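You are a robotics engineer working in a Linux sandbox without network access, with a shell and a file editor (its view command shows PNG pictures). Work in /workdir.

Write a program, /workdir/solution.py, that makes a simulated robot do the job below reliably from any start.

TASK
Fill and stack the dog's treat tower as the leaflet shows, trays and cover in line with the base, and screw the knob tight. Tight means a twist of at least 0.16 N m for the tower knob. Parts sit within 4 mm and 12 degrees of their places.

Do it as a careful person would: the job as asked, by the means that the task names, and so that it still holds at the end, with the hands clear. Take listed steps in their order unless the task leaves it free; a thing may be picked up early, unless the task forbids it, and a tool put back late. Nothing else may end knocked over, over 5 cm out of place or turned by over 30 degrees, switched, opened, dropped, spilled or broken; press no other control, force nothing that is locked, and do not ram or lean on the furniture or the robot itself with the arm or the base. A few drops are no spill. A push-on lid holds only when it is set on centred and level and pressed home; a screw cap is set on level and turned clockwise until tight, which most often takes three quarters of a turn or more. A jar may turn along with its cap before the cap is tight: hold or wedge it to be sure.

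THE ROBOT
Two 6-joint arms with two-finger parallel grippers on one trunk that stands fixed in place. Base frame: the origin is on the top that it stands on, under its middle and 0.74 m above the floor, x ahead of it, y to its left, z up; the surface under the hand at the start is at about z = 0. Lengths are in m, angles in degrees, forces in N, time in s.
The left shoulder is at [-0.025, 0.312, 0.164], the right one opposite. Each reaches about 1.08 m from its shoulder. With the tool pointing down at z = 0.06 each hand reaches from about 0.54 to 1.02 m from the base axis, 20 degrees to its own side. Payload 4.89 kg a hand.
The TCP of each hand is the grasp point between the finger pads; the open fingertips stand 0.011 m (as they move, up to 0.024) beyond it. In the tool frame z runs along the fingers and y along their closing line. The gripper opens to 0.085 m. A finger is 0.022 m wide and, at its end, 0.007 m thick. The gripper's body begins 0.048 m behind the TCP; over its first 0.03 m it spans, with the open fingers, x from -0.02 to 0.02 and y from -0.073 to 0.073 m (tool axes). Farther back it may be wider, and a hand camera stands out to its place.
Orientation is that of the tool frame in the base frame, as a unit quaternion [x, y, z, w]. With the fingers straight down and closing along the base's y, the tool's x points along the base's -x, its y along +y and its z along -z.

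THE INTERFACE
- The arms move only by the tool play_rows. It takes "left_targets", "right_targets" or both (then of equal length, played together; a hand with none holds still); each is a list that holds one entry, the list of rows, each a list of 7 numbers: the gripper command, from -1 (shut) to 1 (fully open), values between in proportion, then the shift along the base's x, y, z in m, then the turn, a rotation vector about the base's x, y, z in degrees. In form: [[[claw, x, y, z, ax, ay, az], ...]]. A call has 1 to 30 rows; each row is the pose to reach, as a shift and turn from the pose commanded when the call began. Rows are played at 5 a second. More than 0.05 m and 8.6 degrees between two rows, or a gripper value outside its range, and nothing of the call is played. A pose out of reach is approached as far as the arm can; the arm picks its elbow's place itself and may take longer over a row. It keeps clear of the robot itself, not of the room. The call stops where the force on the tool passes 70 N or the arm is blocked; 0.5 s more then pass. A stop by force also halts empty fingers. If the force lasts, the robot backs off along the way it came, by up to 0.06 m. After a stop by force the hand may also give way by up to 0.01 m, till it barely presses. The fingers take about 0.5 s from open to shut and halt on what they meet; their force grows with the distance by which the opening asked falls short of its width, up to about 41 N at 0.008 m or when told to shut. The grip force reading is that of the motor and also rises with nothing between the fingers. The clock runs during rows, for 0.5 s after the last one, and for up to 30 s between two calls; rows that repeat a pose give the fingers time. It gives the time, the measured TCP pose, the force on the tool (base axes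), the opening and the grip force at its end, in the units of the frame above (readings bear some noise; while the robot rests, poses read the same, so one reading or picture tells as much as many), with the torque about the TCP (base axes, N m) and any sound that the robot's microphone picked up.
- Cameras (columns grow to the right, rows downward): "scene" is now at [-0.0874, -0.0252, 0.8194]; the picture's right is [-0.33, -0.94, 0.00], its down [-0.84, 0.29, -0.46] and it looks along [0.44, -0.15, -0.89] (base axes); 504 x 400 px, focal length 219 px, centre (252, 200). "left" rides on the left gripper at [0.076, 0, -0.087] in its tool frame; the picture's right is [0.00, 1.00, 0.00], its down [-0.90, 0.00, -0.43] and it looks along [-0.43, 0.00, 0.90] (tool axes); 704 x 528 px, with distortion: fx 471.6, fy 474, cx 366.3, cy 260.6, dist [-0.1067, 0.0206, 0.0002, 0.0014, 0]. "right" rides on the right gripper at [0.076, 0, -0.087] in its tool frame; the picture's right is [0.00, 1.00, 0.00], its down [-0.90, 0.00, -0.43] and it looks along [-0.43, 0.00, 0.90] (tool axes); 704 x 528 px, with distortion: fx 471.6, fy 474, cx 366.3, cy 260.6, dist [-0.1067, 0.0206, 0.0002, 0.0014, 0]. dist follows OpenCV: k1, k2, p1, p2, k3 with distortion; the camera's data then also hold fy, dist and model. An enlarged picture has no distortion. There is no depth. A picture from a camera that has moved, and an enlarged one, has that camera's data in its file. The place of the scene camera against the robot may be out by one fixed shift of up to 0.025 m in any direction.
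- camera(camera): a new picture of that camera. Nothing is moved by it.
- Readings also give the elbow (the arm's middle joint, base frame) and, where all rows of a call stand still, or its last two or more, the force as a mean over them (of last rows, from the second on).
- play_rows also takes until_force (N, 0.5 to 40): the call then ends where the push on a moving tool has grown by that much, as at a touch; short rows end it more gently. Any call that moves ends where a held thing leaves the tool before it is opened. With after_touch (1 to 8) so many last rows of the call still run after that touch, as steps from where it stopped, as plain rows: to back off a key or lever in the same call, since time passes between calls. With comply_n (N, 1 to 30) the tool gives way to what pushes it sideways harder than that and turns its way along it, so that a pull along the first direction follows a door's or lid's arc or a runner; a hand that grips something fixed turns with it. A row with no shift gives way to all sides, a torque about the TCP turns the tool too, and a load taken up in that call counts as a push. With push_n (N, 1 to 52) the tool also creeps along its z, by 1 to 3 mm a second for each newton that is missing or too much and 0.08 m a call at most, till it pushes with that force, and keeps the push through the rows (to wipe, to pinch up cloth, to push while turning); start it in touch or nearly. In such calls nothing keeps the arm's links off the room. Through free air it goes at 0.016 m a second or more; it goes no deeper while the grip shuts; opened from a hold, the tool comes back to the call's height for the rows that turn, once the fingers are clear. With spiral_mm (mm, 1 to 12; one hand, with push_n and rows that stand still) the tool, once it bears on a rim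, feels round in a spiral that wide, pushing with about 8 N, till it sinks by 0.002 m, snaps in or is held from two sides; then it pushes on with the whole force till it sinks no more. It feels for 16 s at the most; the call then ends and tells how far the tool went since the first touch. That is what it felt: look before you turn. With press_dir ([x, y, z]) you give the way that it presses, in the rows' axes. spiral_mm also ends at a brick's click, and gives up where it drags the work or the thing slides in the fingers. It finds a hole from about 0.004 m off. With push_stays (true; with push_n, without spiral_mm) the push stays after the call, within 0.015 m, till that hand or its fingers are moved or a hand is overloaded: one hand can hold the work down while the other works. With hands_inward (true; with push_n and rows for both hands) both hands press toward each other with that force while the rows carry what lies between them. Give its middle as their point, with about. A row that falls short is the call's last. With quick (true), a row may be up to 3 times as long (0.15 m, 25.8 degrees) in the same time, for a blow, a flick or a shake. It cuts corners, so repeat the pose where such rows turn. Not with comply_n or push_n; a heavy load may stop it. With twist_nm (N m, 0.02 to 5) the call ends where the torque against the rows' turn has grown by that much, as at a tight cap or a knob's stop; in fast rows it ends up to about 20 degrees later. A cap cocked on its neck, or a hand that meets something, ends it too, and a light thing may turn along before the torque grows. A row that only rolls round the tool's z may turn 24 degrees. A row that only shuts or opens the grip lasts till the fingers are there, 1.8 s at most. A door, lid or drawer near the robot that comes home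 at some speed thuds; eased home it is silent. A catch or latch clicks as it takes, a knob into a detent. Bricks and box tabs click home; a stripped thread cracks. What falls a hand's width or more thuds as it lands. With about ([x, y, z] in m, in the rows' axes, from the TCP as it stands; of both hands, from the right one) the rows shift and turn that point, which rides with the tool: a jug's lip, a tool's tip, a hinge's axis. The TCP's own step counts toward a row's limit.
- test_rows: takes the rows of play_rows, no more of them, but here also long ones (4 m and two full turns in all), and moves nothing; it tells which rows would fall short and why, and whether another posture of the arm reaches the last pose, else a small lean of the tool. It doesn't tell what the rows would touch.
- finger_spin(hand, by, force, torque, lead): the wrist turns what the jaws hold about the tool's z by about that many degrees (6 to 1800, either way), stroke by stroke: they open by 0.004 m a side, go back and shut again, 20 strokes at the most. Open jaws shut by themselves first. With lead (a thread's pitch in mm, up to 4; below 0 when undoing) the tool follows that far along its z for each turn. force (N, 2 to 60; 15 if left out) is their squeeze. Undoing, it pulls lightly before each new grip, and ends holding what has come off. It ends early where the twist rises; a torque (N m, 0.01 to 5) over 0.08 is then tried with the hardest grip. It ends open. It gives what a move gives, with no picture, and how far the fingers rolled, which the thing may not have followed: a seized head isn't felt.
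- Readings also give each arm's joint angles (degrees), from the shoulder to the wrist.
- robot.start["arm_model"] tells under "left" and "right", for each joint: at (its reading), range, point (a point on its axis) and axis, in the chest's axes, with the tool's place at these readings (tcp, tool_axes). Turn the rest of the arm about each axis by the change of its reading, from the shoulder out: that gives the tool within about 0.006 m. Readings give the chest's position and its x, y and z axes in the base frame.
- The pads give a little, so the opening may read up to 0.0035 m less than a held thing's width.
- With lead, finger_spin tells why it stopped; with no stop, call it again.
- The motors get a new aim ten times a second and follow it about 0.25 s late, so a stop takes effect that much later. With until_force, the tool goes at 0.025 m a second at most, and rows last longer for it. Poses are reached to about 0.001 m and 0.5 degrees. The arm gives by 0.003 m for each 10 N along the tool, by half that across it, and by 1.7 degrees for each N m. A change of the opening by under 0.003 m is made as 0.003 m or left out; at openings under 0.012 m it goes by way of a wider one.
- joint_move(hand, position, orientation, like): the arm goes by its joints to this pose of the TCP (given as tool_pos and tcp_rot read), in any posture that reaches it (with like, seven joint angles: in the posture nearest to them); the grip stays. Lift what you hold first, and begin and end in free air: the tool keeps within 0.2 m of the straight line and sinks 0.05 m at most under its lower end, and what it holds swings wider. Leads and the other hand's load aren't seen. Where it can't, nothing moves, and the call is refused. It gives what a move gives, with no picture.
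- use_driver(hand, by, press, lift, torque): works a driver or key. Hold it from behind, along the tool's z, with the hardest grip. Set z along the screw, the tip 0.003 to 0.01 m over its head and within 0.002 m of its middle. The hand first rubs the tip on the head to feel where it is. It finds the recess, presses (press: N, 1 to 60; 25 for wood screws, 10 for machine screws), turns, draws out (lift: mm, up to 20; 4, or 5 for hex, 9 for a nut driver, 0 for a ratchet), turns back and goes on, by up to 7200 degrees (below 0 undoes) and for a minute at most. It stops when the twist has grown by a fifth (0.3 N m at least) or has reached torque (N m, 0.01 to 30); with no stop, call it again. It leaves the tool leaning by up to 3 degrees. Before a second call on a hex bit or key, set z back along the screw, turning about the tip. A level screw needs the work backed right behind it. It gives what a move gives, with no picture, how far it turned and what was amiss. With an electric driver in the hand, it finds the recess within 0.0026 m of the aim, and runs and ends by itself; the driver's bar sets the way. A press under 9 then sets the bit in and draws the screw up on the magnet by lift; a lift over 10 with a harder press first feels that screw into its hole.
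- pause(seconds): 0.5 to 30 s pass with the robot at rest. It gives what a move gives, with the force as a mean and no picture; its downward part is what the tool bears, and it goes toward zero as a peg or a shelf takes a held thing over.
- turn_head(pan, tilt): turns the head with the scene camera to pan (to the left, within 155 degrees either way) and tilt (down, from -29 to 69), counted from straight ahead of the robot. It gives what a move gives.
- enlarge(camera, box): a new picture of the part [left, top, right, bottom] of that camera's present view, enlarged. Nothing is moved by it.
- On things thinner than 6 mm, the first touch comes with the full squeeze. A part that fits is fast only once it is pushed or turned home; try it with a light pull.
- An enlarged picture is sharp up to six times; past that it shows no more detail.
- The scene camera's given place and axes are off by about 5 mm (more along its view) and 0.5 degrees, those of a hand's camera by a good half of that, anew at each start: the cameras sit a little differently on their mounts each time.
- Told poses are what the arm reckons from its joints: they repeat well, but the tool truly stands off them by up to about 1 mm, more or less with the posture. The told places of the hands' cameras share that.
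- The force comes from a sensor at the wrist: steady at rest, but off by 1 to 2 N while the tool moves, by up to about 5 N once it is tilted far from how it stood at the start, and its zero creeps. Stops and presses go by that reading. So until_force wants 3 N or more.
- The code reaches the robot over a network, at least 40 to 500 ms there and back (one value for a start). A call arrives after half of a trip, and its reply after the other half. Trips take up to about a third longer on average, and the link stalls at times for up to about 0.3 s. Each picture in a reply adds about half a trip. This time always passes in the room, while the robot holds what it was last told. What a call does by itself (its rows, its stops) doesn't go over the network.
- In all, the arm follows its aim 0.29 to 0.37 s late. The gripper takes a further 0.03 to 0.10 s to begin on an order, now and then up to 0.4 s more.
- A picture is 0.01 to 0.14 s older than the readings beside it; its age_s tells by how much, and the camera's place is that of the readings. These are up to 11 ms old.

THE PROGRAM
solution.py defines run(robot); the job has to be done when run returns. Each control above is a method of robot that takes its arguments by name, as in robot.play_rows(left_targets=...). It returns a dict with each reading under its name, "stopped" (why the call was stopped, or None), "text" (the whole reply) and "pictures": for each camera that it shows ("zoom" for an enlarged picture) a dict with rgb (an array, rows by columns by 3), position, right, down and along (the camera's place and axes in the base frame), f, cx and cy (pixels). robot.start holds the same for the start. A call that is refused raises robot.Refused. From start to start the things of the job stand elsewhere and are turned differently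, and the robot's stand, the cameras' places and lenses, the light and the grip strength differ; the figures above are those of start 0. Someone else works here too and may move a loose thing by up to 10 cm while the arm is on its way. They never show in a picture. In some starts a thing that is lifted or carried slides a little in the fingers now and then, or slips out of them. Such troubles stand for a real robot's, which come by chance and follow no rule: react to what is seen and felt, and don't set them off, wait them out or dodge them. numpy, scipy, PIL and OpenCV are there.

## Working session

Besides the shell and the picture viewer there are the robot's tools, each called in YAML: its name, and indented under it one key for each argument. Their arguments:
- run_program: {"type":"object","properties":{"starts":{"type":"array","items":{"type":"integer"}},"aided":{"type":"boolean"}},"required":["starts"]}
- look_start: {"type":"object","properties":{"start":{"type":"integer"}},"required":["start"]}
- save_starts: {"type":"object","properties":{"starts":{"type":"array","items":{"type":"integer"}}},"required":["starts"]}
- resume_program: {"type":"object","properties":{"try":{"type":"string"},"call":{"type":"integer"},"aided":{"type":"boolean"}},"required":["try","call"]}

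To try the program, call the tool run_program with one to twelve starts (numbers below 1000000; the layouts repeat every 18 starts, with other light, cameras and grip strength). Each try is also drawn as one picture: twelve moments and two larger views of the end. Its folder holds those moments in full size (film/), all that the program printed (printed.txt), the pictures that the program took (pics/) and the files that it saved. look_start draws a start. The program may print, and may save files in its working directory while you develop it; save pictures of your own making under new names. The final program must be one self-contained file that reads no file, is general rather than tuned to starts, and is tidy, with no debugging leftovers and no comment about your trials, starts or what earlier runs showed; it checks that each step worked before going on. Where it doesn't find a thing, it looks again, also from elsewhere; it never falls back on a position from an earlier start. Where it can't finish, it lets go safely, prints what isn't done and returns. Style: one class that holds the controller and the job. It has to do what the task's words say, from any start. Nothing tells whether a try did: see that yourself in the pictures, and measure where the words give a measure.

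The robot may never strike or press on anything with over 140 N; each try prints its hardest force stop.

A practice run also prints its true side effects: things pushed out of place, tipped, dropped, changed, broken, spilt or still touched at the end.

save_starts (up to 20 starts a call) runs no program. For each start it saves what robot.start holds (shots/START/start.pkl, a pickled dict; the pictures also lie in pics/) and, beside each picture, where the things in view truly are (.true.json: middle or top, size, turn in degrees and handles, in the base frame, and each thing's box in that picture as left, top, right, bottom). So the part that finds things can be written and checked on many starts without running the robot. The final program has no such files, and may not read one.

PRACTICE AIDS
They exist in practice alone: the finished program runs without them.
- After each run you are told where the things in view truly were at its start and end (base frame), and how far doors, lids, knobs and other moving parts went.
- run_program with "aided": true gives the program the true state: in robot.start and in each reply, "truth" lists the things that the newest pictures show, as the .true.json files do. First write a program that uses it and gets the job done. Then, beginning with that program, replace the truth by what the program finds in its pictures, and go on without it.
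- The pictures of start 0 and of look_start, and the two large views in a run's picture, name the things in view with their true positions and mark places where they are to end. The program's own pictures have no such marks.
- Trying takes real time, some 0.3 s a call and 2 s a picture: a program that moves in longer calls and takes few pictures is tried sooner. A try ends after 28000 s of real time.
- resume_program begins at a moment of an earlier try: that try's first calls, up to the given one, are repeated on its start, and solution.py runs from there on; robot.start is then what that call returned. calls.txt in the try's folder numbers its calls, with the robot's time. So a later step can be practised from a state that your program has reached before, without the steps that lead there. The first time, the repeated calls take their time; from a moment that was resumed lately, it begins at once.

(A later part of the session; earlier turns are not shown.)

```bash
cd /workdir && cat src/3_see.py src/4_find.py
```

```text
    # ---------------------------------------------------------------- seeing

    @staticmethod
    def outline(kind):
        """Points on a part's edges, with their outward normals and the radius to which the edge is rounded.

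        An edge with facing 1 shows only from in front of its wall, and one with -1 only from behind it."""
        def oval(x, y, a, b, step):
            angles = np.linspace(0, 2 * np.pi, max(10, int(np.pi * (a + b) / step)), endpoint=False)
            normals = np.c_[np.cos(angles) / a, np.sin(angles) / b]
            return np.c_[x + a * np.cos(angles), y + b * np.sin(angles), normals / np.linalg.norm(normals, axis=1)[:, None]]

        def oblong(x, a, b, step, corner):
            us, vs = (np.linspace(corner - half, half - corner, int(2 * half / step)) for half in (a, b))
            return np.array([(x + u, side * b, 0, side) for u in us for side in (-1, 1)]
                            + [(x + side * a, v, side, 0) for v in vs for side in (-1, 1)])

        def bone(x, y, radius, waist, step):
            centres = np.array([(i * x, j * y) for i in (-1, 1) for j in (-1, 1)])
            lobes = np.concatenate([oval(*centre, radius, radius, step) for centre in centres])
            rim = np.concatenate([oblong(0, x, waist, step, 0), lobes[np.any(np.abs(lobes[:, :2]) > (x, waist), 1)]])
            return rim[np.linalg.norm(rim[:, None, :2] - centres, axis=2).min(1) > radius - 1e-6]

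        top = SIZE[kind][2]
        if kind == "base":
            plate = oblong(0, 0.1145, 0.0546, 0.006, 0.003)
            marks = [(0, 0.045, 0.0054, 0.005)] + [(i * x, y, 0.0023, 0.003) for i in (-1, 1)
                                                   for x, y in ((0.003, 0.0344), (0.008, 0.0393))]
            paws = np.concatenate([oval(x, j * y, a, b, 0.0015) for x, y, a, b in marks for j in (-1, 1)])
            loops = [(plate, top - 0.006, 0.005, -1), (plate, 0.006, 0.005, 1), (paws, top + 0.0007, 0, 0)]
        else:
            holes = [oval(0, 0, 0.0106, 0.0106, 0.003)]
            if kind == "treat":
                rim, holes, top = bone(0.016, 0.005, 0.0068, 0.0073, 0.0015), [], 0.0153
            elif kind == "washer":
                rim = oval(0, 0, 0.0188, 0.0188, 0.002)
            elif kind == "knob":
                angles = np.radians(np.arange(0, 360, 5))
                wave = (0.0196 + 0.0012 * np.cos(8 * angles)) * np.exp(1j * angles)
                normals = np.exp(1j * np.angle(np.roll(wave, -1) - np.roll(wave, 1))) * -1j
                rim, holes, top = np.c_[wave.real, wave.imag, normals.real, normals.imag], [], 0.0248
            else:
                rim = bone(0.085, 0.012, 0.017, 0.0225, 0.003)
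                if kind == "tray":
                    holes += [oblong(i * POCKET_X, 0.027, 0.0165, 0.003, 0.003) for i in (-1, 1)]
            foot = oval(0, 0, 0.017, 0.017, 0.003) if kind == "knob" else rim[::2]
            chamfer = 0.0012 if kind == "washer" else 0
            loops = [(rim, top, 0, 0), (foot, 0, 0, 1)] + [(hole, top - chamfer, 0, 0) for hole in holes]
        table = np.concatenate([np.c_[loop[:, :2], [z] * len(loop), loop[:, 2:], [(0, rounding, facing)] * len(loop)]
                                for loop, z, rounding, facing in loops])
        return SimpleNamespace(points=table[:, :3], normals=table[:, 3:6], rounding=table[:, 6], facing=table[:, 7])

    def view(self, picture, camera):
        """A picture with its camera's corrected pose, its colour gradients, and boxes for what of the robot stands in it."""
        told = np.eye(4)
        told[:3, :3] = Rotation.from_matrix(np.c_[picture["right"], picture["down"], picture["along"]]).as_matrix()
        told[:3, 3] = picture["position"]
        tone = cv2.GaussianBlur(np.log(picture["rgb"].astype(np.float32) + 24), (0, 0), 0.8)
        gradient = [cv2.Sobel(tone, cv2.CV_32F, i, 1 - i, scale=0.125) for i in (1, 0)]
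        pose, own = self.pose(*self.scene_shift) @ told, []
        if camera in SIDE:
            pose = told @ self.mount[camera]
            shoulder = self.pose(*self.foot[camera], self.joints(camera, self.tool(camera)[None]).heading[0])
            own += [self.box(shoulder, 0.12, 0.12, 0, 0.225), self.box(shoulder @ self.pose(y=SIDE[camera] * 0.13), 0.12, 0.15, 0.105, 0.225)]
            half = self.width(camera) / 2
            tip = np.interp(2 * half, *FINGERTIP)
            for side in (-1, 1):
                own += [self.box(self.tool(camera) @ self.pose(y=side * (half + aside)), length, thickness, tip - back, tip - front)
                            for aside, length, thickness, back, front in ((0.004, 0.024, 0.011, 0.045, -0.001),
                                                                          (0.016, 0.034, 0.036, 0.09, 0.036))]
        return SimpleNamespace(
            rgb=picture["rgb"], tone=tone, gradient=gradient, noise=np.median(np.linalg.norm(gradient[0][::4, ::4], axis=2)),
            told=told, pose=pose, own=own,
            matrix=np.array([[picture["f"], 0, picture["cx"]], [0, picture.get("fy", picture["f"]), picture["cy"]]]),
            dist=picture.get("dist", np.zeros(5)))

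    def look(self, camera):
        return self.view(self.robot.camera(camera=camera)["pictures"][camera], camera)

    @staticmethod
    def project(view, points, camera=None):
        camera = view.pose if camera is None else camera
        local = (points - camera[:3, 3]) @ camera[:3, :3]
        x, y = np.moveaxis(np.clip(local[..., :2] / np.maximum(local[..., 2:], 1e-3), -1.5, 1.5), -1, 0)
        k1, k2, p1, p2, k3 = view.dist
        r = x * x + y * y
        gain = 1 + r * (k1 + r * (k2 + r * k3))
        bent = [x * gain + 2 * p1 * x * y + p2 * (r + 2 * x * x), y * gain + p1 * (r + 2 * y * y) + 2 * p2 * x * y]
        return np.stack(bent, -1) @ view.matrix[:, :2] + view.matrix[:, 2]

    @staticmethod
    def sample(image, pixels):
        return cv2.remap(image, pixels.astype(np.float32), None, cv2.INTER_LINEAR, borderMode=cv2.BORDER_REPLICATE)

    def in_sight(self, view, points, blockers=()):
        """Which points lie in the picture, with neither the robot nor one of the boxes in front of them."""
        pixels = self.project(view, points)
        seen = np.all((pixels > 3) & (pixels < np.array(view.rgb.shape[1::-1]) - 4), -1)
        for middle, half in (*view.own, *blockers):
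            eye = (view.pose[:3, 3] - middle[:3, 3]) @ middle[:3, :3]
            rays = (points - view.pose[:3, 3]) @ middle[:3, :3] + 1e-12
            near, far = (-np.sign(rays) * half - eye) / rays, (np.sign(rays) * half - eye) / rays
            seen &= (near.max(-1) < 0) | (near.max(-1) > np.minimum(far.min(-1), 0.995))
        return seen

    def match_edges(self, view, kind, pose, reach, blockers):
        """For each visible point of a part's outline, the picture's edge across it within reach pixels."""
        outline = self.outlines[kind]
        rays = outline.points - self.apply(np.linalg.inv(pose), view.pose[None, :3, 3])
        tangents = np.cross([0, 0, 1], outline.normals)
        across = np.cross(rays, tangents)
        points = outline.points + across * (outline.rounding / np.linalg.norm(across, axis=1))[:, None]
        shown = outline.facing * np.sum(rays * outline.normals, 1) <= 0
        seen = shown & self.in_sight(view, self.apply(pose, points), blockers)
        if seen.sum() < 12:
            return None
        pixels = self.project(view, self.apply(pose, points[seen]))
        along = self.project(view, self.apply(pose, points[seen] + 0.001 * tangents[seen])) - pixels
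        normals = along[:, ::-1] * [1, -1] / np.linalg.norm(along, axis=1)[:, None]
        steps = np.arange(-reach - 0.5, reach + 0.51, 0.5)
        gx, gy = (self.sample(g, pixels[:, None] + steps[:, None] * normals[:, None]) for g in view.gradient)
        nx, ny = normals.T[:, :, None, None]
        strength = np.linalg.norm(gx * nx + gy * ny, axis=2)
        sharp = (strength - 1.5 * np.linalg.norm(gx * ny - gy * nx, axis=2))[:, 1:-1] / view.noise
        before, middle, after = strength[:, :-2], strength[:, 1:-1], strength[:, 2:]
        peaks = (middle > before) & (middle >= after) & (sharp > 1.2)
        merit = peaks * np.clip(sharp, 0, 25) ** 0.5 * np.exp(-0.5 * (steps[1:-1] / (0.6 * reach)) ** 2)
        best = np.arange(len(pixels)), merit.argmax(1)
        curve = np.minimum(before[best] - 2 * middle[best] + after[best], -1e-9)
        offsets = steps[1:-1][best[1]] + 0.25 * np.clip((before[best] - after[best]) / curve, -1, 1)
        weights = peaks[best] * np.clip(sharp[best] / 6, 0, 1) * np.where(outline.facing[seen] > 0, 0.3, 1)
        return SimpleNamespace(points=points[seen], normals=normals, targets=pixels + offsets[:, None] * normals,
                               offsets=offsets, weights=weights, main=outline.facing[seen] <= 0, share=seen.sum() / shown.sum())

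    def edge_errors(self, view, edges, pose, camera=None):
        return np.sum((self.project(view, self.apply(pose, edges.points), camera) - edges.targets) * edges.normals, 1)

    def fit(self, view, kind, guess, reach=0.003, freedom=LYING, blockers=()):
        """Fits a part's outline to the picture, from a guess that is within about reach metres.

        freedom tells how far, in metres and radians, the part may be off the guess along and about its axes.
        The result has the pose, the share of the outline in sight and the share of that which matches; or it is None."""
        pixel = np.linalg.norm(guess[:3, 3] - view.pose[:3, 3]) / view.matrix[0, 0]
        freedom, shares = np.array(freedom), np.zeros(7)
        fine = max(1.5, 0.0008 / pixel)

        def misfit(edges, shares):
            return self.edge_errors(view, edges, guess @ self.nudge(shares[:6] * freedom)) + shares[6] * SWELL / pixel

        for span in np.geomspace(max(reach / pixel, fine), fine, 5):
            edges = self.match_edges(view, kind, guess @ self.nudge(shares[:6] * freedom), np.ceil(2 * span) / 2, blockers)
            if edges is None:
                return None
            for scale in (0.6 * span, 0.35 * span):
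                errors, *nearby = (misfit(edges, shares + step) for step in np.r_[np.zeros((1, 7)), 0.01 * np.eye(7)])
                slopes = (np.array(nearby) - errors) / 0.01
                weighted = slopes * edges.weights / (1 + (errors / scale) ** 2) / (4 * scale**2)
                shares -= np.linalg.solve(weighted @ slopes.T + np.eye(7), weighted @ errors + shares)
        pose = guess @ self.nudge(shares[:6] * freedom)
        hits = (np.abs(misfit(edges, shares)) < 0.7 * fine) * np.minimum(2 * edges.weights, 1)
        return SimpleNamespace(kind=kind, pose=pose, score=hits[edges.main].sum() / max(edges.main.sum(), 12),
                               share=edges.share, edges=edges)

    def search(self, view, kind, centre, radius, freedom=LYING, blockers=()):
        """The parts of a kind that lie level within a square about a point (x, y, z of their underside), best first."""
        length, _, height = SIZE[kind]
        cell = 0.0025 if length > 0.1 else 0.0012
        margin = int(length * 0.6 / cell) + 3
        count = int(radius / cell) + margin
        xs = np.arange(-count, count + 1) * cell
        plane = np.stack(np.broadcast_arrays(xs, xs[:, None], height), -1) + centre
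        blur = 0.4 * cell * view.matrix[0, 0] / np.linalg.norm(view.pose[:3, 3] - centre)
        flat = self.sample(cv2.GaussianBlur(view.tone, (0, 0), blur), self.project(view, plane))
        gx, gy = (cv2.Sobel(flat, cv2.CV_32F, i, 1 - i, scale=0.125) for i in (1, 0))
        field = np.sum((gx + 1j * gy) ** 2, 2)
        field *= self.in_sight(view, plane, blockers) / (np.abs(field) + 0.035**2)
        field = cv2.GaussianBlur(np.dstack([field.real, field.imag]).astype(np.float32), (0, 0), 0.6)

        outline = self.outlines[kind]
        points, normals = (array[outline.facing <= 0] @ [1, 1j, 0] for array in (outline.points, outline.normals))
        points += normals * outline.rounding[outline.facing <= 0]
        yaws = np.arange(0, SYMMETRY[kind], 3 if length > 0.1 else 7.5)
        scores = []
        for turn in np.exp(1j * np.radians(yaws)):
            stencil = np.zeros((2 * margin + 1,) * 2, complex)
            cells = np.round(points * turn / cell) + margin * (1 + 1j)
            np.add.at(stencil, (cells.imag.astype(int), cells.real.astype(int)), (normals * turn) ** 2 / len(points))
            scores.append(cv2.matchTemplate(field, np.dstack([stencil.real, stencil.imag]).astype(np.float32), cv2.TM_CCORR))
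        best, found = np.max(scores, 0), []
        for _ in range(14 if kind == "treat" else 6):
            row, column = np.unravel_index(best.argmax(), best.shape)
            if best[row, column] < 0.13:
                break
            cv2.circle(best, (int(column), int(row)), int(0.02 / cell), 0, -1)
            yaw = yaws[np.argmax([score[row, column] for score in scores])]
            guess = self.pose(*np.add(centre, [xs[column + margin], xs[row + margin], 0]), yaw)
            part = self.fit(view, kind, guess, 1.6 * cell, freedom, blockers)
            if part is not None and part.score > (0.35 if kind == "base" else GOOD_FIT) and part.share > 0.4:
                found.append(part)
        return found

    def colours(self, view, part, blockers):
        """How unlike a part is to each colour that parts of its size have. Hue counts most, as gloss leaves it alone."""
        def traits(rgb):
            red, green, blue = rgb
            tint = np.array([red - green, (red + green - 2 * blue) / np.sqrt(3)])
            strength = np.linalg.norm(tint) + 0.12 * max(rgb)
            return np.array([*tint / (strength + 0.1 * max(rgb)), 0.2 * np.log(strength + 4), 0.2 * np.log(max(rgb) + 8)])

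        spots = {"base": ((0.02, 0.05), (0.06, 0.05), (0.1, 0.05)), "treat": ((0.015, 0.005), (0.005, 0.002)),
                 "washer": ((0.011, 0.011),), "knob": ((0.007, 0.007),)}.get(part.kind, ((0.093, 0.012), (0.02, 0.014)))
        points = self.apply(part.pose, [(i * x, j * y, SIZE[part.kind][2]) for x, y in spots for i in (-1, 1) for j in (-1, 1)])
        seen = self.in_sight(view, points, blockers)
        names = [name for name in COLOURS if SIZE[name[0]][0] == SIZE[part.kind][0]]
        if not seen.any():
            return dict.fromkeys(names, 0.45)
        pixels = self.project(view, points[seen])[:, None] + list(product((-1, 0, 1), repeat=2))
        shown = traits(np.median(self.sample(view.rgb, pixels), (0, 1)))
        trust = 0.6 if part.kind in ("base", "washer") else 1  # Grey and white take on the light's colour.
        return {name: trust * np.linalg.norm(shown - traits(COLOURS[name])) for name in names}

    # ---------------------------------------------------------------- finding things

    def map_room(self, view):
        """Finds the table's edges and the leaflet, in a picture that shows the whole table."""
        cell = 0.005
        xs, ys = np.arange(-0.3, 1.2, cell), np.arange(-1.2, 1.2, cell)
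        plane = np.stack(np.broadcast_arrays(xs[:, None], ys, 0.0), -1)
        tone = self.sample(view.tone, self.project(view, plane))
        hue = tone - tone.mean(2, keepdims=True)
        usual = np.median(hue[(xs > 0.15) & (xs < 0.5)][:, np.abs(ys) < 0.3], (0, 1))
        bare = np.linalg.norm(hue - usual, axis=2) < 0.3 * np.linalg.norm(usual)
        bare &= self.in_sight(view, plane)
        for axis, (places, shares) in enumerate(((xs, bare[:, np.abs(ys) < 0.5].mean(1)),
                                                 (ys, bare[(xs > 0.25) & (xs < 0.7)].mean(0)))):
            total, middle = np.cumsum(shares - 0.25), np.searchsorted(places, (0.3, 0.0)[axis])
            self.table[:, axis] = places[total[:middle].argmin()], places[middle + total[middle:].argmax()]

        half = SIZE["leaflet"][0] / 2
        grid = np.stack(np.meshgrid(*[np.arange(-0.28, 0.281, cell)] * 2, indexing="ij"), -1)
        best = 0.5
        for yaw in range(-135, -44, 2):
            along, back = np.moveaxis(grid @ self.pose(yaw=yaw)[:2, :2], -1, 0)
            card = (np.abs(along) < half) & (back > 0) & (back < 0.04)
            front = (np.abs(along) < half) & (back < 0) & (back > -0.03)
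            sides = (np.abs(np.abs(along) - half - 0.035) < 0.025) & (back > 0) & (back < 0.04)
            stencil = (front / front.sum() + sides / sides.sum()) / 2 - card / card.sum()
            scores = cv2.filter2D(bare.astype(np.float32), -1, stencil)
            i, j = np.unravel_index(scores.argmax(), scores.shape)
            if scores[i, j] > best:
                best, self.leaflet = scores[i, j], self.pose(xs[i], ys[j], 0, yaw)

    def scene_tiles(self):
        """Enlarged pictures of the table, each with the middle of the square that it shows."""
        whole = self.look("scene")
        self.map_room(whole)
        tiles = []
        for x in np.arange(0.1, self.table[1, 0], 0.26):
            for y in np.linspace(self.table[0, 1] + 0.15, self.table[1, 1] - 0.15, 5):
                corners = self.project(whole, np.array([(x + i, y + j, 0) for i in (-0.19, 0.19) for j in (-0.21, 0.21)]))
                box = np.clip([corners.min(0), corners.max(0)], 0, whole.rgb.shape[1::-1]).astype(int)
                if np.all(box[1] - box[0] > 30):
                    picture = self.robot.enlarge(camera="scene", box=box.ravel().tolist())["pictures"]["zoom"]
                    tiles.append((self.view(picture, "scene"), np.array([x, y, 0])))
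        return tiles

    def gather(self, tiles, kinds, freedom=LYING):
        """The parts of these kinds that lie on the table in the pictures, each once and the surest first."""
        seen, parts = [], []
        for (view, centre), kind in product(tiles, kinds):
            blockers = self.fixed_boxes() + ([] if kind == "base" else self.tower_boxes())
            for part in self.search(view, kind, centre, 0.15, freedom, blockers):
                unlike = self.colours(view, part, blockers)
                name = min(unlike, key=unlike.get)
                if name[0] == kind and unlike[name] < 0.4:
                    part.colour = name[1]
                    seen.append(part)
        for part in sorted(seen, key=lambda part: -part.score * part.share**0.3):
            on_table = np.all((self.table[0] < part.pose[:2, 3]) & (part.pose[:2, 3] < self.table[1]))
            if on_table and not any(self.overlap(part, other) for other in parts):
                parts.append(part)
        return parts

    def overlap(self, a, b):
        """Whether the middle of one part lies within the other."""
        return any(np.all(np.abs((np.linalg.inv(one.pose) @ two.pose)[:2, 3]) < np.array(SIZE[one.kind][:2]) * 0.45)
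                   for one, two in ((a, b), (b, a)))

    def survey(self):
        """Finds the base and the loose parts with the scene camera."""
        self.park_both()
        tiles = self.scene_tiles()
        for base in self.gather(tiles, ["base"])[:1]:
            if self.distance("base", self.like(base, self.base), self.base) > 0.008:
                self.base = self.like(base, self.base)
        self.loose = []
        for part in self.gather(tiles, GRIP):
            mirage = any(self.apart(part.pose, other.pose) < 0.008 for other in self.among(self.absent, part))
            if not mirage and len(self.among(self.loose, part)) < len(self.among(self.todo, part)):
                self.loose.append(part)
            self.note("  loose", part.kind, part.colour, round(part.score, 2), round(part.share, 2), any(part is p for p in self.loose), part=(part.kind, part.pose))

    @staticmethod
    def among(things, like):
        """Those of the things that have the same kind and colour."""
        return [thing for thing in things if (thing.kind, thing.colour) == (like.kind, like.colour)]

    def hover(self, hand, point):
        """The handiest pose from which a hand looks down on a point from over the post's height; or None."""
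        now = self.to_polar(hand, self.tool(hand))
        tools = [self.pose(*point[:2], max(point[2] + 0.12, POST_TOP + 0.06), yaw) @ DOWN for yaw in range(0, 360, 30)]
        tools = [tool for tool in tools if self.clearance(hand, tool[None], FULL_OPENING, boxes=self.tower_boxes()) > 0.014]
        return min(tools, key=lambda tool: self.polar_length(now, self.to_polar(hand, tool)), default=None)

    def look_down(self, point):
        """A hand camera's picture of a point."""
        for hand in (self.hand, self.other(self.hand)):
            tool = self.hover(hand, point)
            if tool is not None:
                self.use(hand)
                self.opening[hand] = FULL_OPENING
                self.travel(hand, tool)
                return self.look(hand)
        raise self.Trouble("neither hand gets over the place")

    def sweep(self, kind, colour, near, freedom=LYING):
        """Searches the table with the hand cameras, outward from a pose. Returns the part's pose."""
        xs, ys = (np.linspace(low + 0.1, high - 0.1, int((high - low) / 0.2) + 1) for low, high in self.table.T)
        for place in sorted([near] + [self.pose(x, y) for x, y in product(xs, ys)], key=lambda place: self.apart(place, near)):
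            try:
                view = self.look_down([*place[:2, 3], 0.15])
            except self.Trouble:
                continue
            pose = self.spot(view, kind, colour, self.pose(*place[:2, 3]), 0.15, self.tower_boxes(), freedom)
            if pose is not None:
                return pose
        raise self.Trouble(f"the {colour} {kind} is nowhere in sight")

    def like(self, part, pose):
        """Of the poses in which a part looks the same, the one that is turned most like the given one."""
        turn = self.yaw(pose) - self.yaw(part.pose)
        return part.pose @ self.pose(yaw=turn - self.wrap(turn, SYMMETRY[part.kind]))

    def suits(self, view, part, colour, blockers=()):
        unlike = self.colours(view, part, blockers)
        return unlike[part.kind, colour] < min(0.35, *unlike.values()) + 0.2

    def spot(self, view, kind, colour, pose, radius, blockers=(), freedom=LYING):
        """The pose of the part of that kind and colour that lies nearest to a pose, and at its height; or None."""
        parts = self.search(view, kind, pose[:3, 3], radius, freedom, blockers)
        near = self.fit(view, kind, pose, 0.003, freedom, blockers)
        if near is not None and near.score > FAIR_FIT:
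            parts.append(near)
        best = max((part for part in parts if self.suits(view, part, colour, blockers)), default=None,
                   key=lambda part: part.score - 3 * self.distance(kind, self.like(part, pose), pose))
        return best and self.like(best, pose)

    def distance(self, kind, a, b):
        """How far a part's outline goes, at the most, from one pose to another."""
        points = self.outlines[kind].points
        return np.linalg.norm(self.apply(a, points) - self.apply(b, points), axis=1).max()

    def calibrate(self, hand):
        """Finds how a hand's camera sits on its mount, from pictures of the base from all round."""
        self.use(hand)
        facing = self.joints(hand, (self.raised(self.base, 0.2) @ DOWN)[None]).heading[0]
        stands = ((0.0, 0, 0.22), (0.0, 25, 0.21), (-0.09, -10, 0.12))
        sights = []
        for index, yaw in enumerate(np.linspace(-140, 140, 8)):
            back, lean, height = stands[index % 3]
            tool = self.pose(*self.base[:3, 3], facing + yaw) @ self.pose(x=back, pitch=lean) @ self.pose(z=height) @ DOWN
            if self.clearance(hand, tool[None], FULL_OPENING, boxes=self.tower_boxes()) < 0.015:
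                continue
            self.travel(hand, tool)
            view = self.look(hand)
            base = self.spot(view, "base", "grey", self.base, 0.12, self.tower_boxes()[2:], ROUGH)
            if base is None:
                continue
            if self.apart(base, self.base) > 0.02:
                raise self.Trouble("the base is not where it was seen")
            self.base = self.level(base)
            sights.append((view, self.match_edges(view, "base", base, 2.5, self.tower_boxes()[2:])))

        if len(sights) < 4:
            raise self.Trouble(f"the {hand} camera has too few pictures of the base")

        def errors(x):
            base = self.base @ self.nudge([x[6], x[7], 0, 0, 0, x[8]])
            return np.concatenate([self.edge_errors(view, edges, base, view.told @ self.nudge(x)) * edges.weights * edges.main
                                   for view, edges in sights] + [x[:3] / 0.002, x[3:6] / 0.0035])

        result = least_squares(errors, np.zeros(9), loss="soft_l1", f_scale=0.4, x_scale=0.001)
        self.note("calib", hand, len(sights), result.x[:3] * 1e3, np.degrees(result.x[3:6]), np.percentile(np.abs(result.fun), 80))
        if np.percentile(np.abs(result.fun), 80) > 2.0:
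            raise self.Trouble(f"the {hand} camera's pictures of the base don't agree")
        self.mount[hand] = self.nudge(result.x)
        self.base = self.base @ self.nudge([*result.x[6:8], 0, 0, 0, result.x[8]])

    def get_bearings(self):
        """Finds the base and the parts, and takes the error out of all three cameras."""
        self.park_both()
        self.base, self.scene_shift = None, np.zeros(3)
        tiles = self.scene_tiles()
        parts = self.gather(tiles, ("base", "tray", "cover"), ROUGH)
        height = np.median([part.pose[2, 3] for part in parts] or [0])
        eye = tiles[0][0].pose[:3, 3]
        places = [eye + (part.pose[:3, 3] - eye) * (eye[2] - height) / (eye[2] - part.pose[2, 3])
                  for part in parts if part.kind == "base"]
        guess = self.pose(*places[0][:2]) if places else self.pose(*self.table.mean(0))
        self.base = self.level(self.sweep("base", "grey", guess, ROUGH))
        for hand in (self.hand, self.other(self.hand)):
            self.calibrate(hand)
        measured = self.base
        self.scene_shift = measured[:3, 3] - places[0] if places else np.array([0, 0, -height])
        self.note("scene", self.scene_shift * 1e3)
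        self.survey()
        if self.base is not measured or np.linalg.norm(self.scene_shift) > 0.045:
            raise self.Trouble("the base has been moved")
```

```bash
cd /workdir && cat src/5_handle.py
```

```text
    # ---------------------------------------------------------------- handling parts

    def grasp(self, kind, width, offset=0.0, lean=0.0, turn=0.0):
        """The tool's pose in a part's frame: turned about the part's middle, shifted along the pads, and leaning."""
        corner = 0.011 * np.sin(np.radians(lean))
        tips = self.pose(yaw=turn) @ self.pose(x=offset - corner, z=max(GRIP[kind][0], 0.002 + abs(corner)), pitch=lean)
        return tips @ self.pose(z=np.interp(width, *FINGERTIP)) @ DOWN

    def lowest(self, tool, opening):
        """The height of the fingertips' lowest corner."""
        corners = product((-0.011, 0.011), (-opening / 2 - 0.007, opening / 2 + 0.007), [np.interp(opening, *FINGERTIP)])
        return self.apply(tool, list(corners))[:, 2].min()

    def rises(self, tool, heights):
        return np.array([self.raised(tool, height) for height in heights])

    def descent(self, place, load):
        """Tool poses on a load's way down to its place, from over the post."""
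        drop = POCKET_DEPTH - GRIP["treat"][0] if load.kind == "treat" else 0
        return self.rises(place @ np.linalg.inv(load.pose), np.linspace(POST_TOP + 0.015 - place[2, 3], drop, 5))

    def room_at_post(self, hand, place, load):
        return self.clearance(hand, self.descent(place, load), load.width + 0.01, boxes=self.tower_boxes()[2:])

    def plans(self, part, target, failed):
        """The ways to take a part to a place: by which hand, how gripped, and which way round."""
        kind, aside = part.kind, target[2, 3] < 0.01
        grips = [(GRIP[kind][1], offset, 0) for offset in GRIP[kind][2]]
        grips += [(SIZE[kind][0], offset, turn) for turn, offset in LENGTHWISE if aside and kind == "treat"]
        leans = range(-32, 49, 8) if aside or kind != "knob" else (0,)
        turns = [self.pose(yaw=yaw) for yaw in range(0, 360, max(SYMMETRY[kind], 15))]
        around = [box for box in self.loose_boxes(part) if self.apart(box[0], part.pose) < 0.3]
        around += self.tower_boxes()[2 * (self.apart(part.pose, self.base) < 0.01):]
        plans = []
        for hand, (width, offset, askew), lean in product(SIDE, grips, leans):
            grasp = self.grasp(kind, width, offset, lean, askew)
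            load = SimpleNamespace(kind=kind, pose=np.linalg.inv(grasp), width=width)
            takes, puts = [], []
            for place in (target @ turn for turn in turns):
                room = self.room_at_post(hand, place, load)
                if room > 0.004:
                    puts.append((100 * min(room, 0.016), place, self.to_polar(hand, self.descent(place, load)[0])))
            for turn, gap in product(turns if puts else (), (0.024, 0.014, 0.008)):
                tools = self.rises(part.pose @ turn @ grasp, (0, 0.015, 0.03))
                room = min(self.clearance(hand, tools, width + gap, boxes=around), self.clearance(hand, tools, width, load) + 0.01, 0.02)
                room -= 0.004 * sum(plan.hand == hand and np.allclose(plan.source @ plan.grasp, tools[0], atol=0.2) for plan in failed)
                if room > (-0.004 if aside else 0.004) and self.lowest(tools[0], width) > 0.001:
                    takes.append((100 * room + 50 * gap, part.pose @ turn, self.to_polar(hand, tools[-1]), gap))
            for (ease, source, here, gap), (room, place, there) in product(takes, puts):
                merit = (ease + room - 0.01 * (abs(lean) + np.hypot(*here[4:])) - 4 * abs(offset) - 2 * offset
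                         - 0.3 * self.polar_length(here, there) - 0.2 * (hand != self.hand) - 0.5 * here[1])
                plans.append(SimpleNamespace(merit=merit, part=part, hand=hand, grasp=grasp, load=load, opening=width + gap,
                                             source=source, target=place, info=(hand, offset, lean, ease / 100 - gap / 2, room / 100, askew)))
        return plans

    def loose_boxes(self, but):
        return [self.part_box(part.kind, part.pose) for part in self.loose if part is not but]

    def free_place(self, part):
        """A place on the table near a part, where it lies clear of everything and within easy reach."""
        boxes = self.fixed_boxes() + self.tower_boxes() + self.loose_boxes(part)

        def merit(place):
            points = self.apply(place, self.outlines[part.kind].points[::4])
            room = min(self.outside(points, box).min() for box in boxes)
            reach = min(np.linalg.norm(points - foot, axis=1).min() for foot in self.foot.values())
            return min(room, reach - 0.22, self.apart(place, self.base) - 0.15, 0.05) - 0.05 * self.apart(place, part.pose)

        xs, ys = (np.arange(low + 0.2, high - 0.2, 0.03) for low, high in self.table.T)
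        return max((self.pose(x, y, 0, yaw) for x, y, yaw in product(xs, ys, (0, 90))), key=merit)

    def headroom(self, hand, tool, heights, opening, load):
        """The first of these heights over a tool pose at which there is room, or else the last; as a pose."""
        poses = self.rises(tool, heights)
        return next((pose for pose in poses if self.clearance(hand, pose[None], opening, load, self.tower_boxes()) > 0.012), poses[-1])

    def lifted(self, hand, tool, load):
        """How far a tool goes straight up with its load: a little from the table, and from the tower over the post."""
        part = tool @ load.pose
        if self.outside(part[None, :3, 3], self.box(self.base, *SIZE["base"][:2], 0, POST_TOP))[0] == 0:
            return self.raised(tool, max(POST_TOP + 0.015 - part[2, 3], 0))
        return self.headroom(hand, tool, (0.045, 0.03), load.width, load)

    def choose(self, parts, target, failed):
        """The best plan for which there is a clear way from one of these like parts to a place; or None."""
        plans = [plan for part in parts for plan in self.plans(part, target, failed)]
        for plan in sorted(plans, key=lambda plan: -plan.merit)[:12]:
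            lifted = self.lifted(plan.hand, plan.source @ plan.grasp, plan.load)
            if self.route(plan.hand, lifted, self.descent(plan.target, plan.load)[0], plan.opening, plan.load):
                self.note("plan", plan.part.colour, plan.part.kind, plan.info, target[:3, 3] * 1e3)
                failed.append(plan)
                return plan
        return None

    def approach(self, tool, heights):
        self.travel(self.hand, self.headroom(self.hand, tool, heights, self.span(self.hand), self.held))

    def take(self, plan):
        """Looks at a part from ever nearer, grips it and lifts it."""
        hand, part, kind = plan.hand, plan.part, plan.part.kind
        self.use(hand)
        self.opening[hand] = plan.opening
        self.approach(plan.source @ plan.grasp, (0.11, 0.08, 0.05, 0.03))
        pose = plan.source
        for height in (SIZE[kind][2] - GRIP[kind][0] + 0.012, 0, None):
            seen = self.spot(self.look(hand), kind, part.colour, pose, 0.03, self.tower_boxes()[2:])
            if seen is None:
                self.absent.append(part)
            if seen is None or self.distance(kind, seen, pose) > (0.015 if height else 0.003):
                raise self.Trouble(f"the {part.colour} {kind} is not where it was seen")
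            self.note("seen", (np.linalg.inv(pose) @ seen)[:3, 3] * 1e3, self.yaw(np.linalg.inv(pose) @ seen), part=(kind, seen))
            pose = seen
            if height:
                self.slide(hand, self.raised(pose @ plan.grasp, height))
            elif height == 0 and self.lower(hand, pose @ plan.grasp, 6, 0.002) > 0.002:
                raise self.Trouble(f"the fingers met something at the {part.colour} {kind}")
        closed = self.grip(hand, 0.0)
        self.note("grip", closed * 1e3, self.state[f"{hand}_gripper_force"])
        if not -0.005 < closed - plan.load.width < 0.004:
            raise self.Trouble(f"the fingers missed the {part.colour} {kind}")
        self.held = SimpleNamespace(kind=kind, colour=part.colour, pose=plan.load.pose, source=pose, width=closed)
        self.loose = [other for other in self.loose if other is not part]
        if self.slide(hand, self.lifted(hand, self.tool(hand), self.held), 0.012):
            raise self.Trouble(f"the {part.colour} {kind} didn't come up")

    def holding(self):
        return self.held is not None and self.width(self.hand) > self.held.width - 0.004

    def check_hold(self, view):
        """Measures how the held part sits in the fingers."""
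        held, tool = self.held, self.tool(self.hand)
        pose, pads = tool @ held.pose, tool @ self.pose(z=0.015)
        best, score = None, 0.45
        for pitches, xs in (((0, -5, 5), (0,)), ((0, -7, 7, -15, 15, -25, 25), (0, -0.005, 0.005, -0.01, 0.01))):
            for pitch, x, z in product(pitches, xs, (0, -0.005, 0.005)):
                guess = pads @ self.pose(pitch=pitch) @ np.linalg.inv(pads) @ pose @ self.pose(x=x, z=z)
                fit = self.fit(view, held.kind, guess, 0.003, IN_HAND)
                merit = fit.score - 0.1 * any((pitch, x, z)) - 10 * abs(x) - 4 * abs(z) - 0.002 * abs(pitch) if fit else 0
                if merit > score:
                    best, score = fit, merit
            if score > 0.62:
                break
        if not self.holding() or best is None:
            raise self.Trouble(f"the {held.colour} {held.kind} has slipped")
        before, now = (self.project(view, self.apply(where, best.edges.points)) for where in (pose, best.pose))
        moved = np.linalg.norm(now - before, axis=1).mean()
        change = np.linalg.inv(pose) @ best.pose
        self.note("hold", round(score, 2), len(pitches), round(moved, 1), change[:3, 3] * 1e3, Rotation.from_matrix(change[:3, :3]).as_rotvec(degrees=True), part=(held.kind, best.pose))
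        if moved > 6:
            held.pose = np.linalg.inv(tool) @ best.pose

    def load_boxes(self):
        return [self.part_box(self.held.kind, self.tool(self.hand) @ self.held.pose)] if self.held else []

    def sight_base(self, view, over):
        """Goes to where, near a pose over the tower, the camera sees most of the base, and measures the base."""
        hand, outline = self.hand, self.outlines["base"]

        def merit(tool):
            if self.clearance(hand, tool[None], self.width(hand), self.held, self.tower_boxes()) < 0.012:
                return -1
            relative = self.tool(hand) @ np.linalg.inv(tool)
            blockers = [(relative @ middle, half) for middle, half in self.tower_boxes()[1:]] + self.load_boxes()
            seen = self.in_sight(view, self.apply(relative @ self.base, outline.points), blockers)
            return seen[outline.facing < 0].mean() + seen[outline.facing == 0].mean() - self.apart(tool, over)

        shifts = product(np.arange(-0.15, 0.16, 0.05), repeat=2)
        self.travel(hand, max((self.pose(x, y, 0.01) @ over for x, y in shifts), key=merit))
        self.measure_base(self.look(hand))

    def measure_base(self, view):
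        base = self.spot(view, "base", "grey", self.base, 0.03, self.tower_boxes()[1:] + self.load_boxes())
        if base is None or self.apart(base, self.base) > 0.02:
            raise self.Trouble("the tower is not where it was seen")
        self.note("base", (np.linalg.inv(self.base) @ base)[:3, 3] * 1e3, self.yaw(np.linalg.inv(self.base) @ base), part=("base", base))
        self.base = self.level(base)

    def carry(self, plan):
        """Brings the held part over its place. Returns the place, as newly measured."""
        hand, held, place = self.hand, self.held, np.linalg.inv(self.base) @ plan.target
        view = self.look(hand)
        self.check_hold(view)
        self.sight_base(view, self.descent(self.base @ place, held)[0])
        place = self.base @ place
        self.travel(hand, self.descent(place, held)[0])
        return place

    def line_up(self, place, height):
        """Holds the part at a height over its place, however it sits in the fingers by now. Returns the picture."""
        hand, held = self.hand, self.held
        for _ in range(3):
            before = held.pose
            if self.room_at_post(hand, place, held) < 0.002 or self.slide(hand, self.raised(place, height) @ np.linalg.inv(held.pose)):
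                raise self.Trouble(f"the {held.colour} {held.kind} has turned in the fingers")
            view = self.look(hand)
            self.check_hold(view)
            if held.pose is before:
                break
        return view

    def let_go(self):
        """Opens the fingers and lifts them straight up; at the tower, over the post's height."""
        hand = self.hand
        self.grip(hand, min(self.width(hand) + 0.014, FULL_OPENING))
        self.held = None
        tool = self.tool(hand)
        clear = POST_TOP + 0.07 if self.base is not None and self.apart(tool, self.base) < 0.16 else 0.09
        if tool[2, 3] < clear:
            self.slide(hand, self.raised(tool, clear - tool[2, 3]))

    def set_down(self, place):
        """Brings the held part to a place outside the tower, or back on to it, until it touches."""
        hand, held = self.hand, self.held
        tool = place @ np.linalg.inv(held.pose)
        if self.apart(self.tool(hand), tool) > 0.03:
            self.slide(hand, self.lifted(hand, self.tool(hand), held), 0.01)
            self.travel(hand, self.lifted(hand, tool, held))
        self.lower(hand, self.raised(tool, -0.002), 5)

    def thread(self, place):
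        """Lowers the held part over the post and on to the stack.

        Where the part lands on the post's sloping shoulder, the hand gives way toward the middle and tries further on."""
        hand, held = self.hand, self.held
        self.line_up(place, POST_TOP + 0.008 - place[2, 3])
        drop = POST_SHOULDER - 0.008 - place[2, 3]
        aim = self.raised(place, drop) @ np.linalg.inv(held.pose)
        for angle in 2.4 * np.arange(10):
            left = self.lower(hand, aim, 6, 0.01)
            if left < 0.002 or left > 0.013:
                break
            given = self.tool(hand)[:2, 3] - aim[:2, 3]
            aim = self.pose(*1.5 * given + 0.0006 * np.array([np.cos(angle), np.sin(angle)])) @ aim
            self.slide(hand, self.raised(aim, left + 0.003))
        seat = self.raised(self.tool(hand), aim[2, 3] - drop - 0.006 - self.tool(hand)[2, 3])
        if left >= 0.002 or not 0.0008 < self.lower(hand, seat, 8, 0.01) < 0.0105:
            raise self.Trouble(f"the {held.colour} {held.kind} didn't seat on the stack")

    def drop_in(self, place, tray):
        """Lowers the held treat into its pocket, as far as the fingers go."""
        hand, held = self.hand, self.held
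        pocket = np.linalg.inv(self.base @ tray.place) @ place
        seen = self.placed(self.line_up(place, POCKET_DEPTH + 0.012), tray)
        if seen is None or not self.in_line(tray, seen):
            raise self.Trouble(f"the {tray.colour} tray is not as it was put")
        grasp = np.linalg.inv(held.pose)
        tool = seen @ pocket @ self.pose(x=np.copysign(DROP_SHIFT, -self.apply(grasp, [(0, 0, 0.024)])[0, 0])) @ grasp
        tool = self.raised(tool, max(self.height + 0.001 - self.lowest(tool, held.width), 0))
        self.slide(hand, self.raised(tool, self.tool(hand)[2, 3] - tool[2, 3]))
        if self.lower(hand, tool, 4, 0.003) > 0.003:
            raise self.Trouble(f"the {held.colour} treat didn't go into its pocket")

    def spin(self, by):
        """Runs the knob down its thread, lightly. Returns whether it has met resistance."""
        self.state = self.robot.finger_spin(hand=self.hand, by=by, force=20, torque=0.08, lead=THREAD_PITCH_MM)
        self.note("spin", self.state["stopped"], self.state["fingers rolled"], self.tool(self.hand)[:3, 3] * 1e3)
        return bool(self.state["stopped"])

    def twist(self):
        """Turns the knob on in small steps with the hardest grip. Returns the greatest torque that it took.

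        The turn is kept so short that the tower stays in line even if it should turn along."""
        hand, torques = self.hand, []
        slack = self.state[f"{hand}_ft_torque"][2]
        self.grip(hand, 0.0)
        start = self.tool(hand)
        for angle in range(2, KNOB_TWIST + 1, 2):
            self.play(hand, [start @ self.pose(yaw=angle)] * 2)
            torques.append(self.state[f"{hand}_ft_torque"][2] - slack)
            if torques[-1] > KNOB_STOP:
                break
        self.note("twist", np.array(torques) * 100)
        return max(torques)

    def start_thread(self, place):
        """Sets the held knob on the post's tip and gives it its first turn."""
        self.line_up(place, POST_TOP + 0.008 - place[2, 3])
        if self.lower(self.hand, self.raised(place, 0.007) @ np.linalg.inv(self.held.pose), 4, 0.012) > 0.007:
            raise self.Trouble("the knob didn't take the thread")
        self.held = None
        self.spin(540)

    def reach_knob(self, seen):
        """Puts the open fingers round the knob on the post, where the wrist has room to twist."""
        hand = self.hand
        self.opening[hand] = SIZE["knob"][1] + 0.02

        def ease(tool):
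            ends = np.array([tool, tool @ self.pose(yaw=KNOB_TWIST)])
            return min(self.clearance(hand, ends, self.opening[hand]), 0.02) - 1e-5 * abs(self.joints(hand, ends).roll[0])

        tool = max((seen @ self.pose(yaw=yaw) @ self.grasp("knob", SIZE["knob"][1]) for yaw in range(0, 360, 45)), key=ease)
        self.approach(tool, (0.045,))
        if self.lower(hand, tool, 6, 0.002) > 0.002:
            raise self.Trouble("the fingers met something at the knob")

    def tighten(self, step, seen):
        """Screws the knob down on to the washer, and then tight."""
        met, torque = False, 0.0
        for _ in range(8):
            self.reach_knob(seen)
            if met and seen[2, 3] < step.place[2, 3] + 0.006:
                met, torque = False, self.twist()
            else:
                met = self.spin(900)
            self.let_go()
            seen = self.placed(self.look(self.hand), step)
            if seen is None:
                raise self.Trouble("the knob is not on the post")
            if torque > TIGHT:
                return
        raise self.Trouble("the knob is not screwed down tight")
```

```bash
cd /workdir && cat src/6_job.py harness.py
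```

```text
    # ---------------------------------------------------------------- the job

    def steps(self):
        """The leaflet's steps, each with the part's place in the base's frame."""
        steps, z = [], SIZE["base"][2]

        def add(kind, colour, place, tray=None):
            steps.append(SimpleNamespace(kind=kind, colour=colour, place=place, found=place, tray=tray, failed=[]))
            return steps[-1]

        for tray_colour, treat_colour in LAYERS:
            tray = add("tray", tray_colour, self.pose(z=z))
            z += SIZE["tray"][2]
            for x in (-POCKET_X, POCKET_X):
                add("treat", treat_colour, self.pose(x, 0, z - POCKET_DEPTH), tray)
        for kind, colour in (("cover", "orange"), ("washer", "white"), ("knob", "red")):
            add(kind, colour, self.pose(z=z))
            z += SIZE[kind][2]
        return steps

    def find(self, step):
        """The loose parts for a step. If the scene camera shows none, the hand cameras search."""
        near = step.failed[-1].source if step.failed else self.base
        return self.among(self.loose, step) or [
            SimpleNamespace(kind=step.kind, colour=step.colour, pose=self.sweep(step.kind, step.colour, near))]

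    def placed(self, view, step):
        """The pose of a step's part, if the picture shows it on the post or in its pocket; else None."""
        place, blockers = self.base @ step.place, self.tower_boxes()[2:] + self.load_boxes()
        if step.kind == "knob":
            fits = [self.fit(view, "knob", place @ self.pose(z=z, yaw=yaw), 0.003, ON_POST)
                    for z, yaw in product((0, 0.004, 0.008, 0.012), (0, 15, 30))]
            best = max(filter(None, fits), key=lambda fit: fit.score, default=None)
            seen = best.pose if best and best.score > FAIR_FIT and self.suits(view, best, step.colour) else None
        else:
            seen = self.spot(view, step.kind, step.colour, self.base @ step.found, 0.01, blockers)
        if seen is None or self.apart(seen, place) > 0.008:
            return None
        step.found = np.linalg.inv(self.base) @ seen
        error = np.linalg.inv(place) @ seen
        self.note("placed", step.kind, error[:3, 3] * 1e3, self.yaw(error), part=(step.kind, seen))
        return seen

    def in_line(self, step, seen):
        return step.kind == "treat" or abs(self.wrap(self.yaw(seen) - self.yaw(self.base), SYMMETRY[step.kind])) < 3

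    def move_aside(self, part, failed):
        """Lays a part that can't be taken straight to the tower flat on a free place."""
        plan = self.choose([part], self.free_place(part), failed)
        if plan is not None:
            self.take(plan)
            self.set_down(plan.target)
            self.let_go()
            part.pose = plan.target
        return part

    def bring(self, step, parts):
        """Takes one of the parts to a step's place, and returns where it is seen then."""
        target = self.base @ step.place
        plan = self.choose(parts, target, step.failed) or self.choose([self.move_aside(parts[0], step.failed)], target, step.failed)
        if plan is None:
            raise self.Trouble(f"no hand can take the {step.colour} {step.kind} to its place")
        self.take(plan)
        place = self.carry(plan)
        if step.kind == "knob":
            self.start_thread(place)
        elif step.kind == "treat":
            self.drop_in(place, step.tray)
        else:
            self.thread(place)
        self.let_go()
        seen = self.placed(self.look(self.hand), step)
        if seen is None or not (step.kind == "knob" or self.in_line(step, seen)):
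            raise self.Trouble(f"the {step.colour} {step.kind} is not in its place")
        return seen

    def do(self, step, again):
        """Does one of the leaflet's steps. After a trouble, it first looks how things stand."""
        seen = None
        if again:
            if step.tray is None:
                self.survey()
            else:
                self.do(step.tray, again)
            view = self.look_down((self.base @ step.place)[:3, 3])
            self.measure_base(view)
            seen = self.placed(view, step)
        if seen is None:
            seen = self.bring(step, self.find(step))
        elif step.kind != "knob" and not self.in_line(step, seen):
            seen = self.bring(step, [SimpleNamespace(kind=step.kind, colour=step.colour, pose=seen)])
        if step.kind == "knob":
            self.tighten(step, seen)

    def withdraw(self):
        """Sets down what the working hand holds, and lifts the hand away."""
        if self.holding():
            try:
                self.set_down(self.held.source)
            except self.Trouble:
                self.lower(self.hand, self.level(self.tool(self.hand) @ self.held.pose) @ np.linalg.inv(self.held.pose), 5)
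        self.let_go()

    def persist(self, action):
        """Does an action, and tries it anew after a trouble."""
        for attempt in range(TRIES):
            try:
                return action(attempt > 0)
            except (self.Trouble, self.robot.Refused) as trouble:
                self.note("TROUBLE", trouble, self.width(self.hand) * 1e3, self.tool(self.hand)[:3, 3] * 1e3)
                self.look(self.hand)
                self.withdraw()
                if attempt == TRIES - 1:
                    raise

    def note(self, *words, part=None):
        pass

    def build(self):
        while self.todo:
            step = self.todo[0]
            if step.kind in ("tray", "cover"):
                self.height = step.place[2, 3] + SIZE[step.kind][2]
            self.persist(lambda again: self.do(step, again))
            self.todo.pop(0)

    def run(self):
        self.state = self.robot.turn_head(pan=0, tilt=62)
        for hand in SIDE:
            self.slide(hand, self.raised(self.tool(hand), max(0.45 - self.tool(hand)[2, 3], 0)), 0.04)
            self.rest[hand] = self.tool(hand)
        try:
            self.persist(lambda again: self.get_bearings())
            self.build()
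            self.persist(lambda again: self.park_both())
        except (self.Trouble, self.robot.Refused) as trouble:
            print(f"Stopped because {trouble}.")
        if self.todo:
            print("Not done:", ", ".join(f"{step.colour} {step.kind}" for step in self.todo))
        else:
            print("The tower is filled and stacked, and its knob is tight.")


def run(robot):
    TreatTower(robot).run()
import sys,os,time,pickle,traceback; sys.path.insert(0,'/workdir')
from tower import *
np.set_printoptions(precision=1,suppress=True,linewidth=200)
class Spy:
    def __init__(s,r): s._r=r; s.start=r.start; s.Refused=r.Refused; s.n=0; s.t=0; s.truth=None; s.shots=[]
    def __getattr__(s,name):
        f=getattr(s._r,name)
        def g(**k):
            r=f(**k); s.n+=1; s.t=r.get('time_s',s.t)
            if r.get('truth') and r.get('pictures') and 'zoom' not in r['pictures']: s.truth=r['truth']
            return r
        return g
class Dev(TreatTower):
    def note(self,*w,part=None):
        w=['%.2f'%x if isinstance(x,float) else str(tuple(round(float(y),3) if not isinstance(y,str) else y for y in x)) if isinstance(x,tuple) else str(x) for x in w]
        if part and self.robot.truth:
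            k,P=part; c=self.apply(P,[(0,0,SIZE[k][2]/2 if k!='base' else 0.0765)])[0]
            ts=[t for t in self.robot.truth if k in t['name']]
            if ts:
                t=min(ts,key=lambda t:np.linalg.norm(c-t['centre']))
                w.append('| err %s %.1f'%((c-t['centre'])*1e3,self.wrap(self.yaw(P)-t['yaw'],SYMMETRY[k])))
        with open('log.txt','a') as f: f.write('%d %.0fs c%.0f '%(self.robot.n,self.robot.t,time.process_time())+' '.join(w)+'\n')
    def look(self,camera):
        v=super().look(camera)
        self.robot.shots.append(dict(n=self.robot.n,camera=camera,pose=v.pose,told=v.told,fingers=v.own,matrix=v.matrix,dist=v.dist,base=self.base,height=self.height,
            held=None if self.held is None else dict(vars(self.held)),tool=self.tool(camera) if camera in SIDE else None,truth=self.robot.truth))
        return v
    def snap(self,tag):
        import copy
        self.saves=getattr(self,'saves',{}); self.saves[self.robot.n]=copy.deepcopy({k:v for k,v in vars(self).items() if k not in('robot','state','outlines','saves')})
        self.note('SNAP',tag)
    def do(self,step,again):
        if not again: self.snap(step.colour+' '+step.kind)
        return super().do(step,again)
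    drop_at=None; drops=0
    def carry(self,plan):
        S=int(os.getcwd().split('start')[-1]) if 'start' in os.getcwd() else int(os.environ.get('S',0))
        if not hasattr(self,'dr'): self.dr=np.random.default_rng(S)
        self.drop_at=int(self.dr.integers(8,45)) if 1000<=S<5000 and self.dr.uniform()<0.4 and len(self.todo[0].failed)<2 else None
        return super().carry(plan)
    def play(self,hand,tools,**o):
        if self.drop_at is not None and self.held is not None and not o and self.opening[hand]==0:
            k=self.drop_at; self.drop_at-=len(tools)
            if self.drop_at<0:
                self.drop_at=None
                if k: super().play(hand,tools[:k])
                P=self.tool(hand)@self.held.pose
                self.grip(hand,self.width(hand)+0.005); self.grip(hand,0.0); self.look(hand)
                ts=[(t['name'],t['centre'],t['yaw'],t['tilt']) for t in self.robot.truth if self.held.kind in t['name'] and (self.held.colour in t['name'] or self.held.kind in('knob','washer'))]
                self.note('DROP',self.held.kind,P[:3,3]*1e3,'rel base',(np.linalg.inv(self.base)@P)[:2,3]*1e3,'h %.3f'%self.height,ts)
                return 'dropped'
        return super().play(hand,tools,**o)
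    def resumed(self): self.build(); self.park_both()
    def dump(self):
        keep={k:v for k,v in vars(self).items() if k not in('robot','state','outlines','saves')}
        pickle.dump(dict(shots=self.robot.shots,me=keep,saves=getattr(self,'saves',None)),open('dev.pkl','wb'))
def run(robot):
    T=Dev(Spy(robot))
    try:
        if robot.start['time_s']>1:
            import glob
            r,n=open('/workdir/resume.txt').read().split()[:2]
            D=pickle.load(open(f'/workdir/runs/{r}/dev.pkl','rb'))
            T.robot.n=int(n); vars(T).update(D['saves'][int(n)]); T.resumed()
        else: T.run()
    except Exception: 
        T.note(traceback.format_exc()); print(traceback.format_exc().splitlines()[-1])
    T.dump()
```

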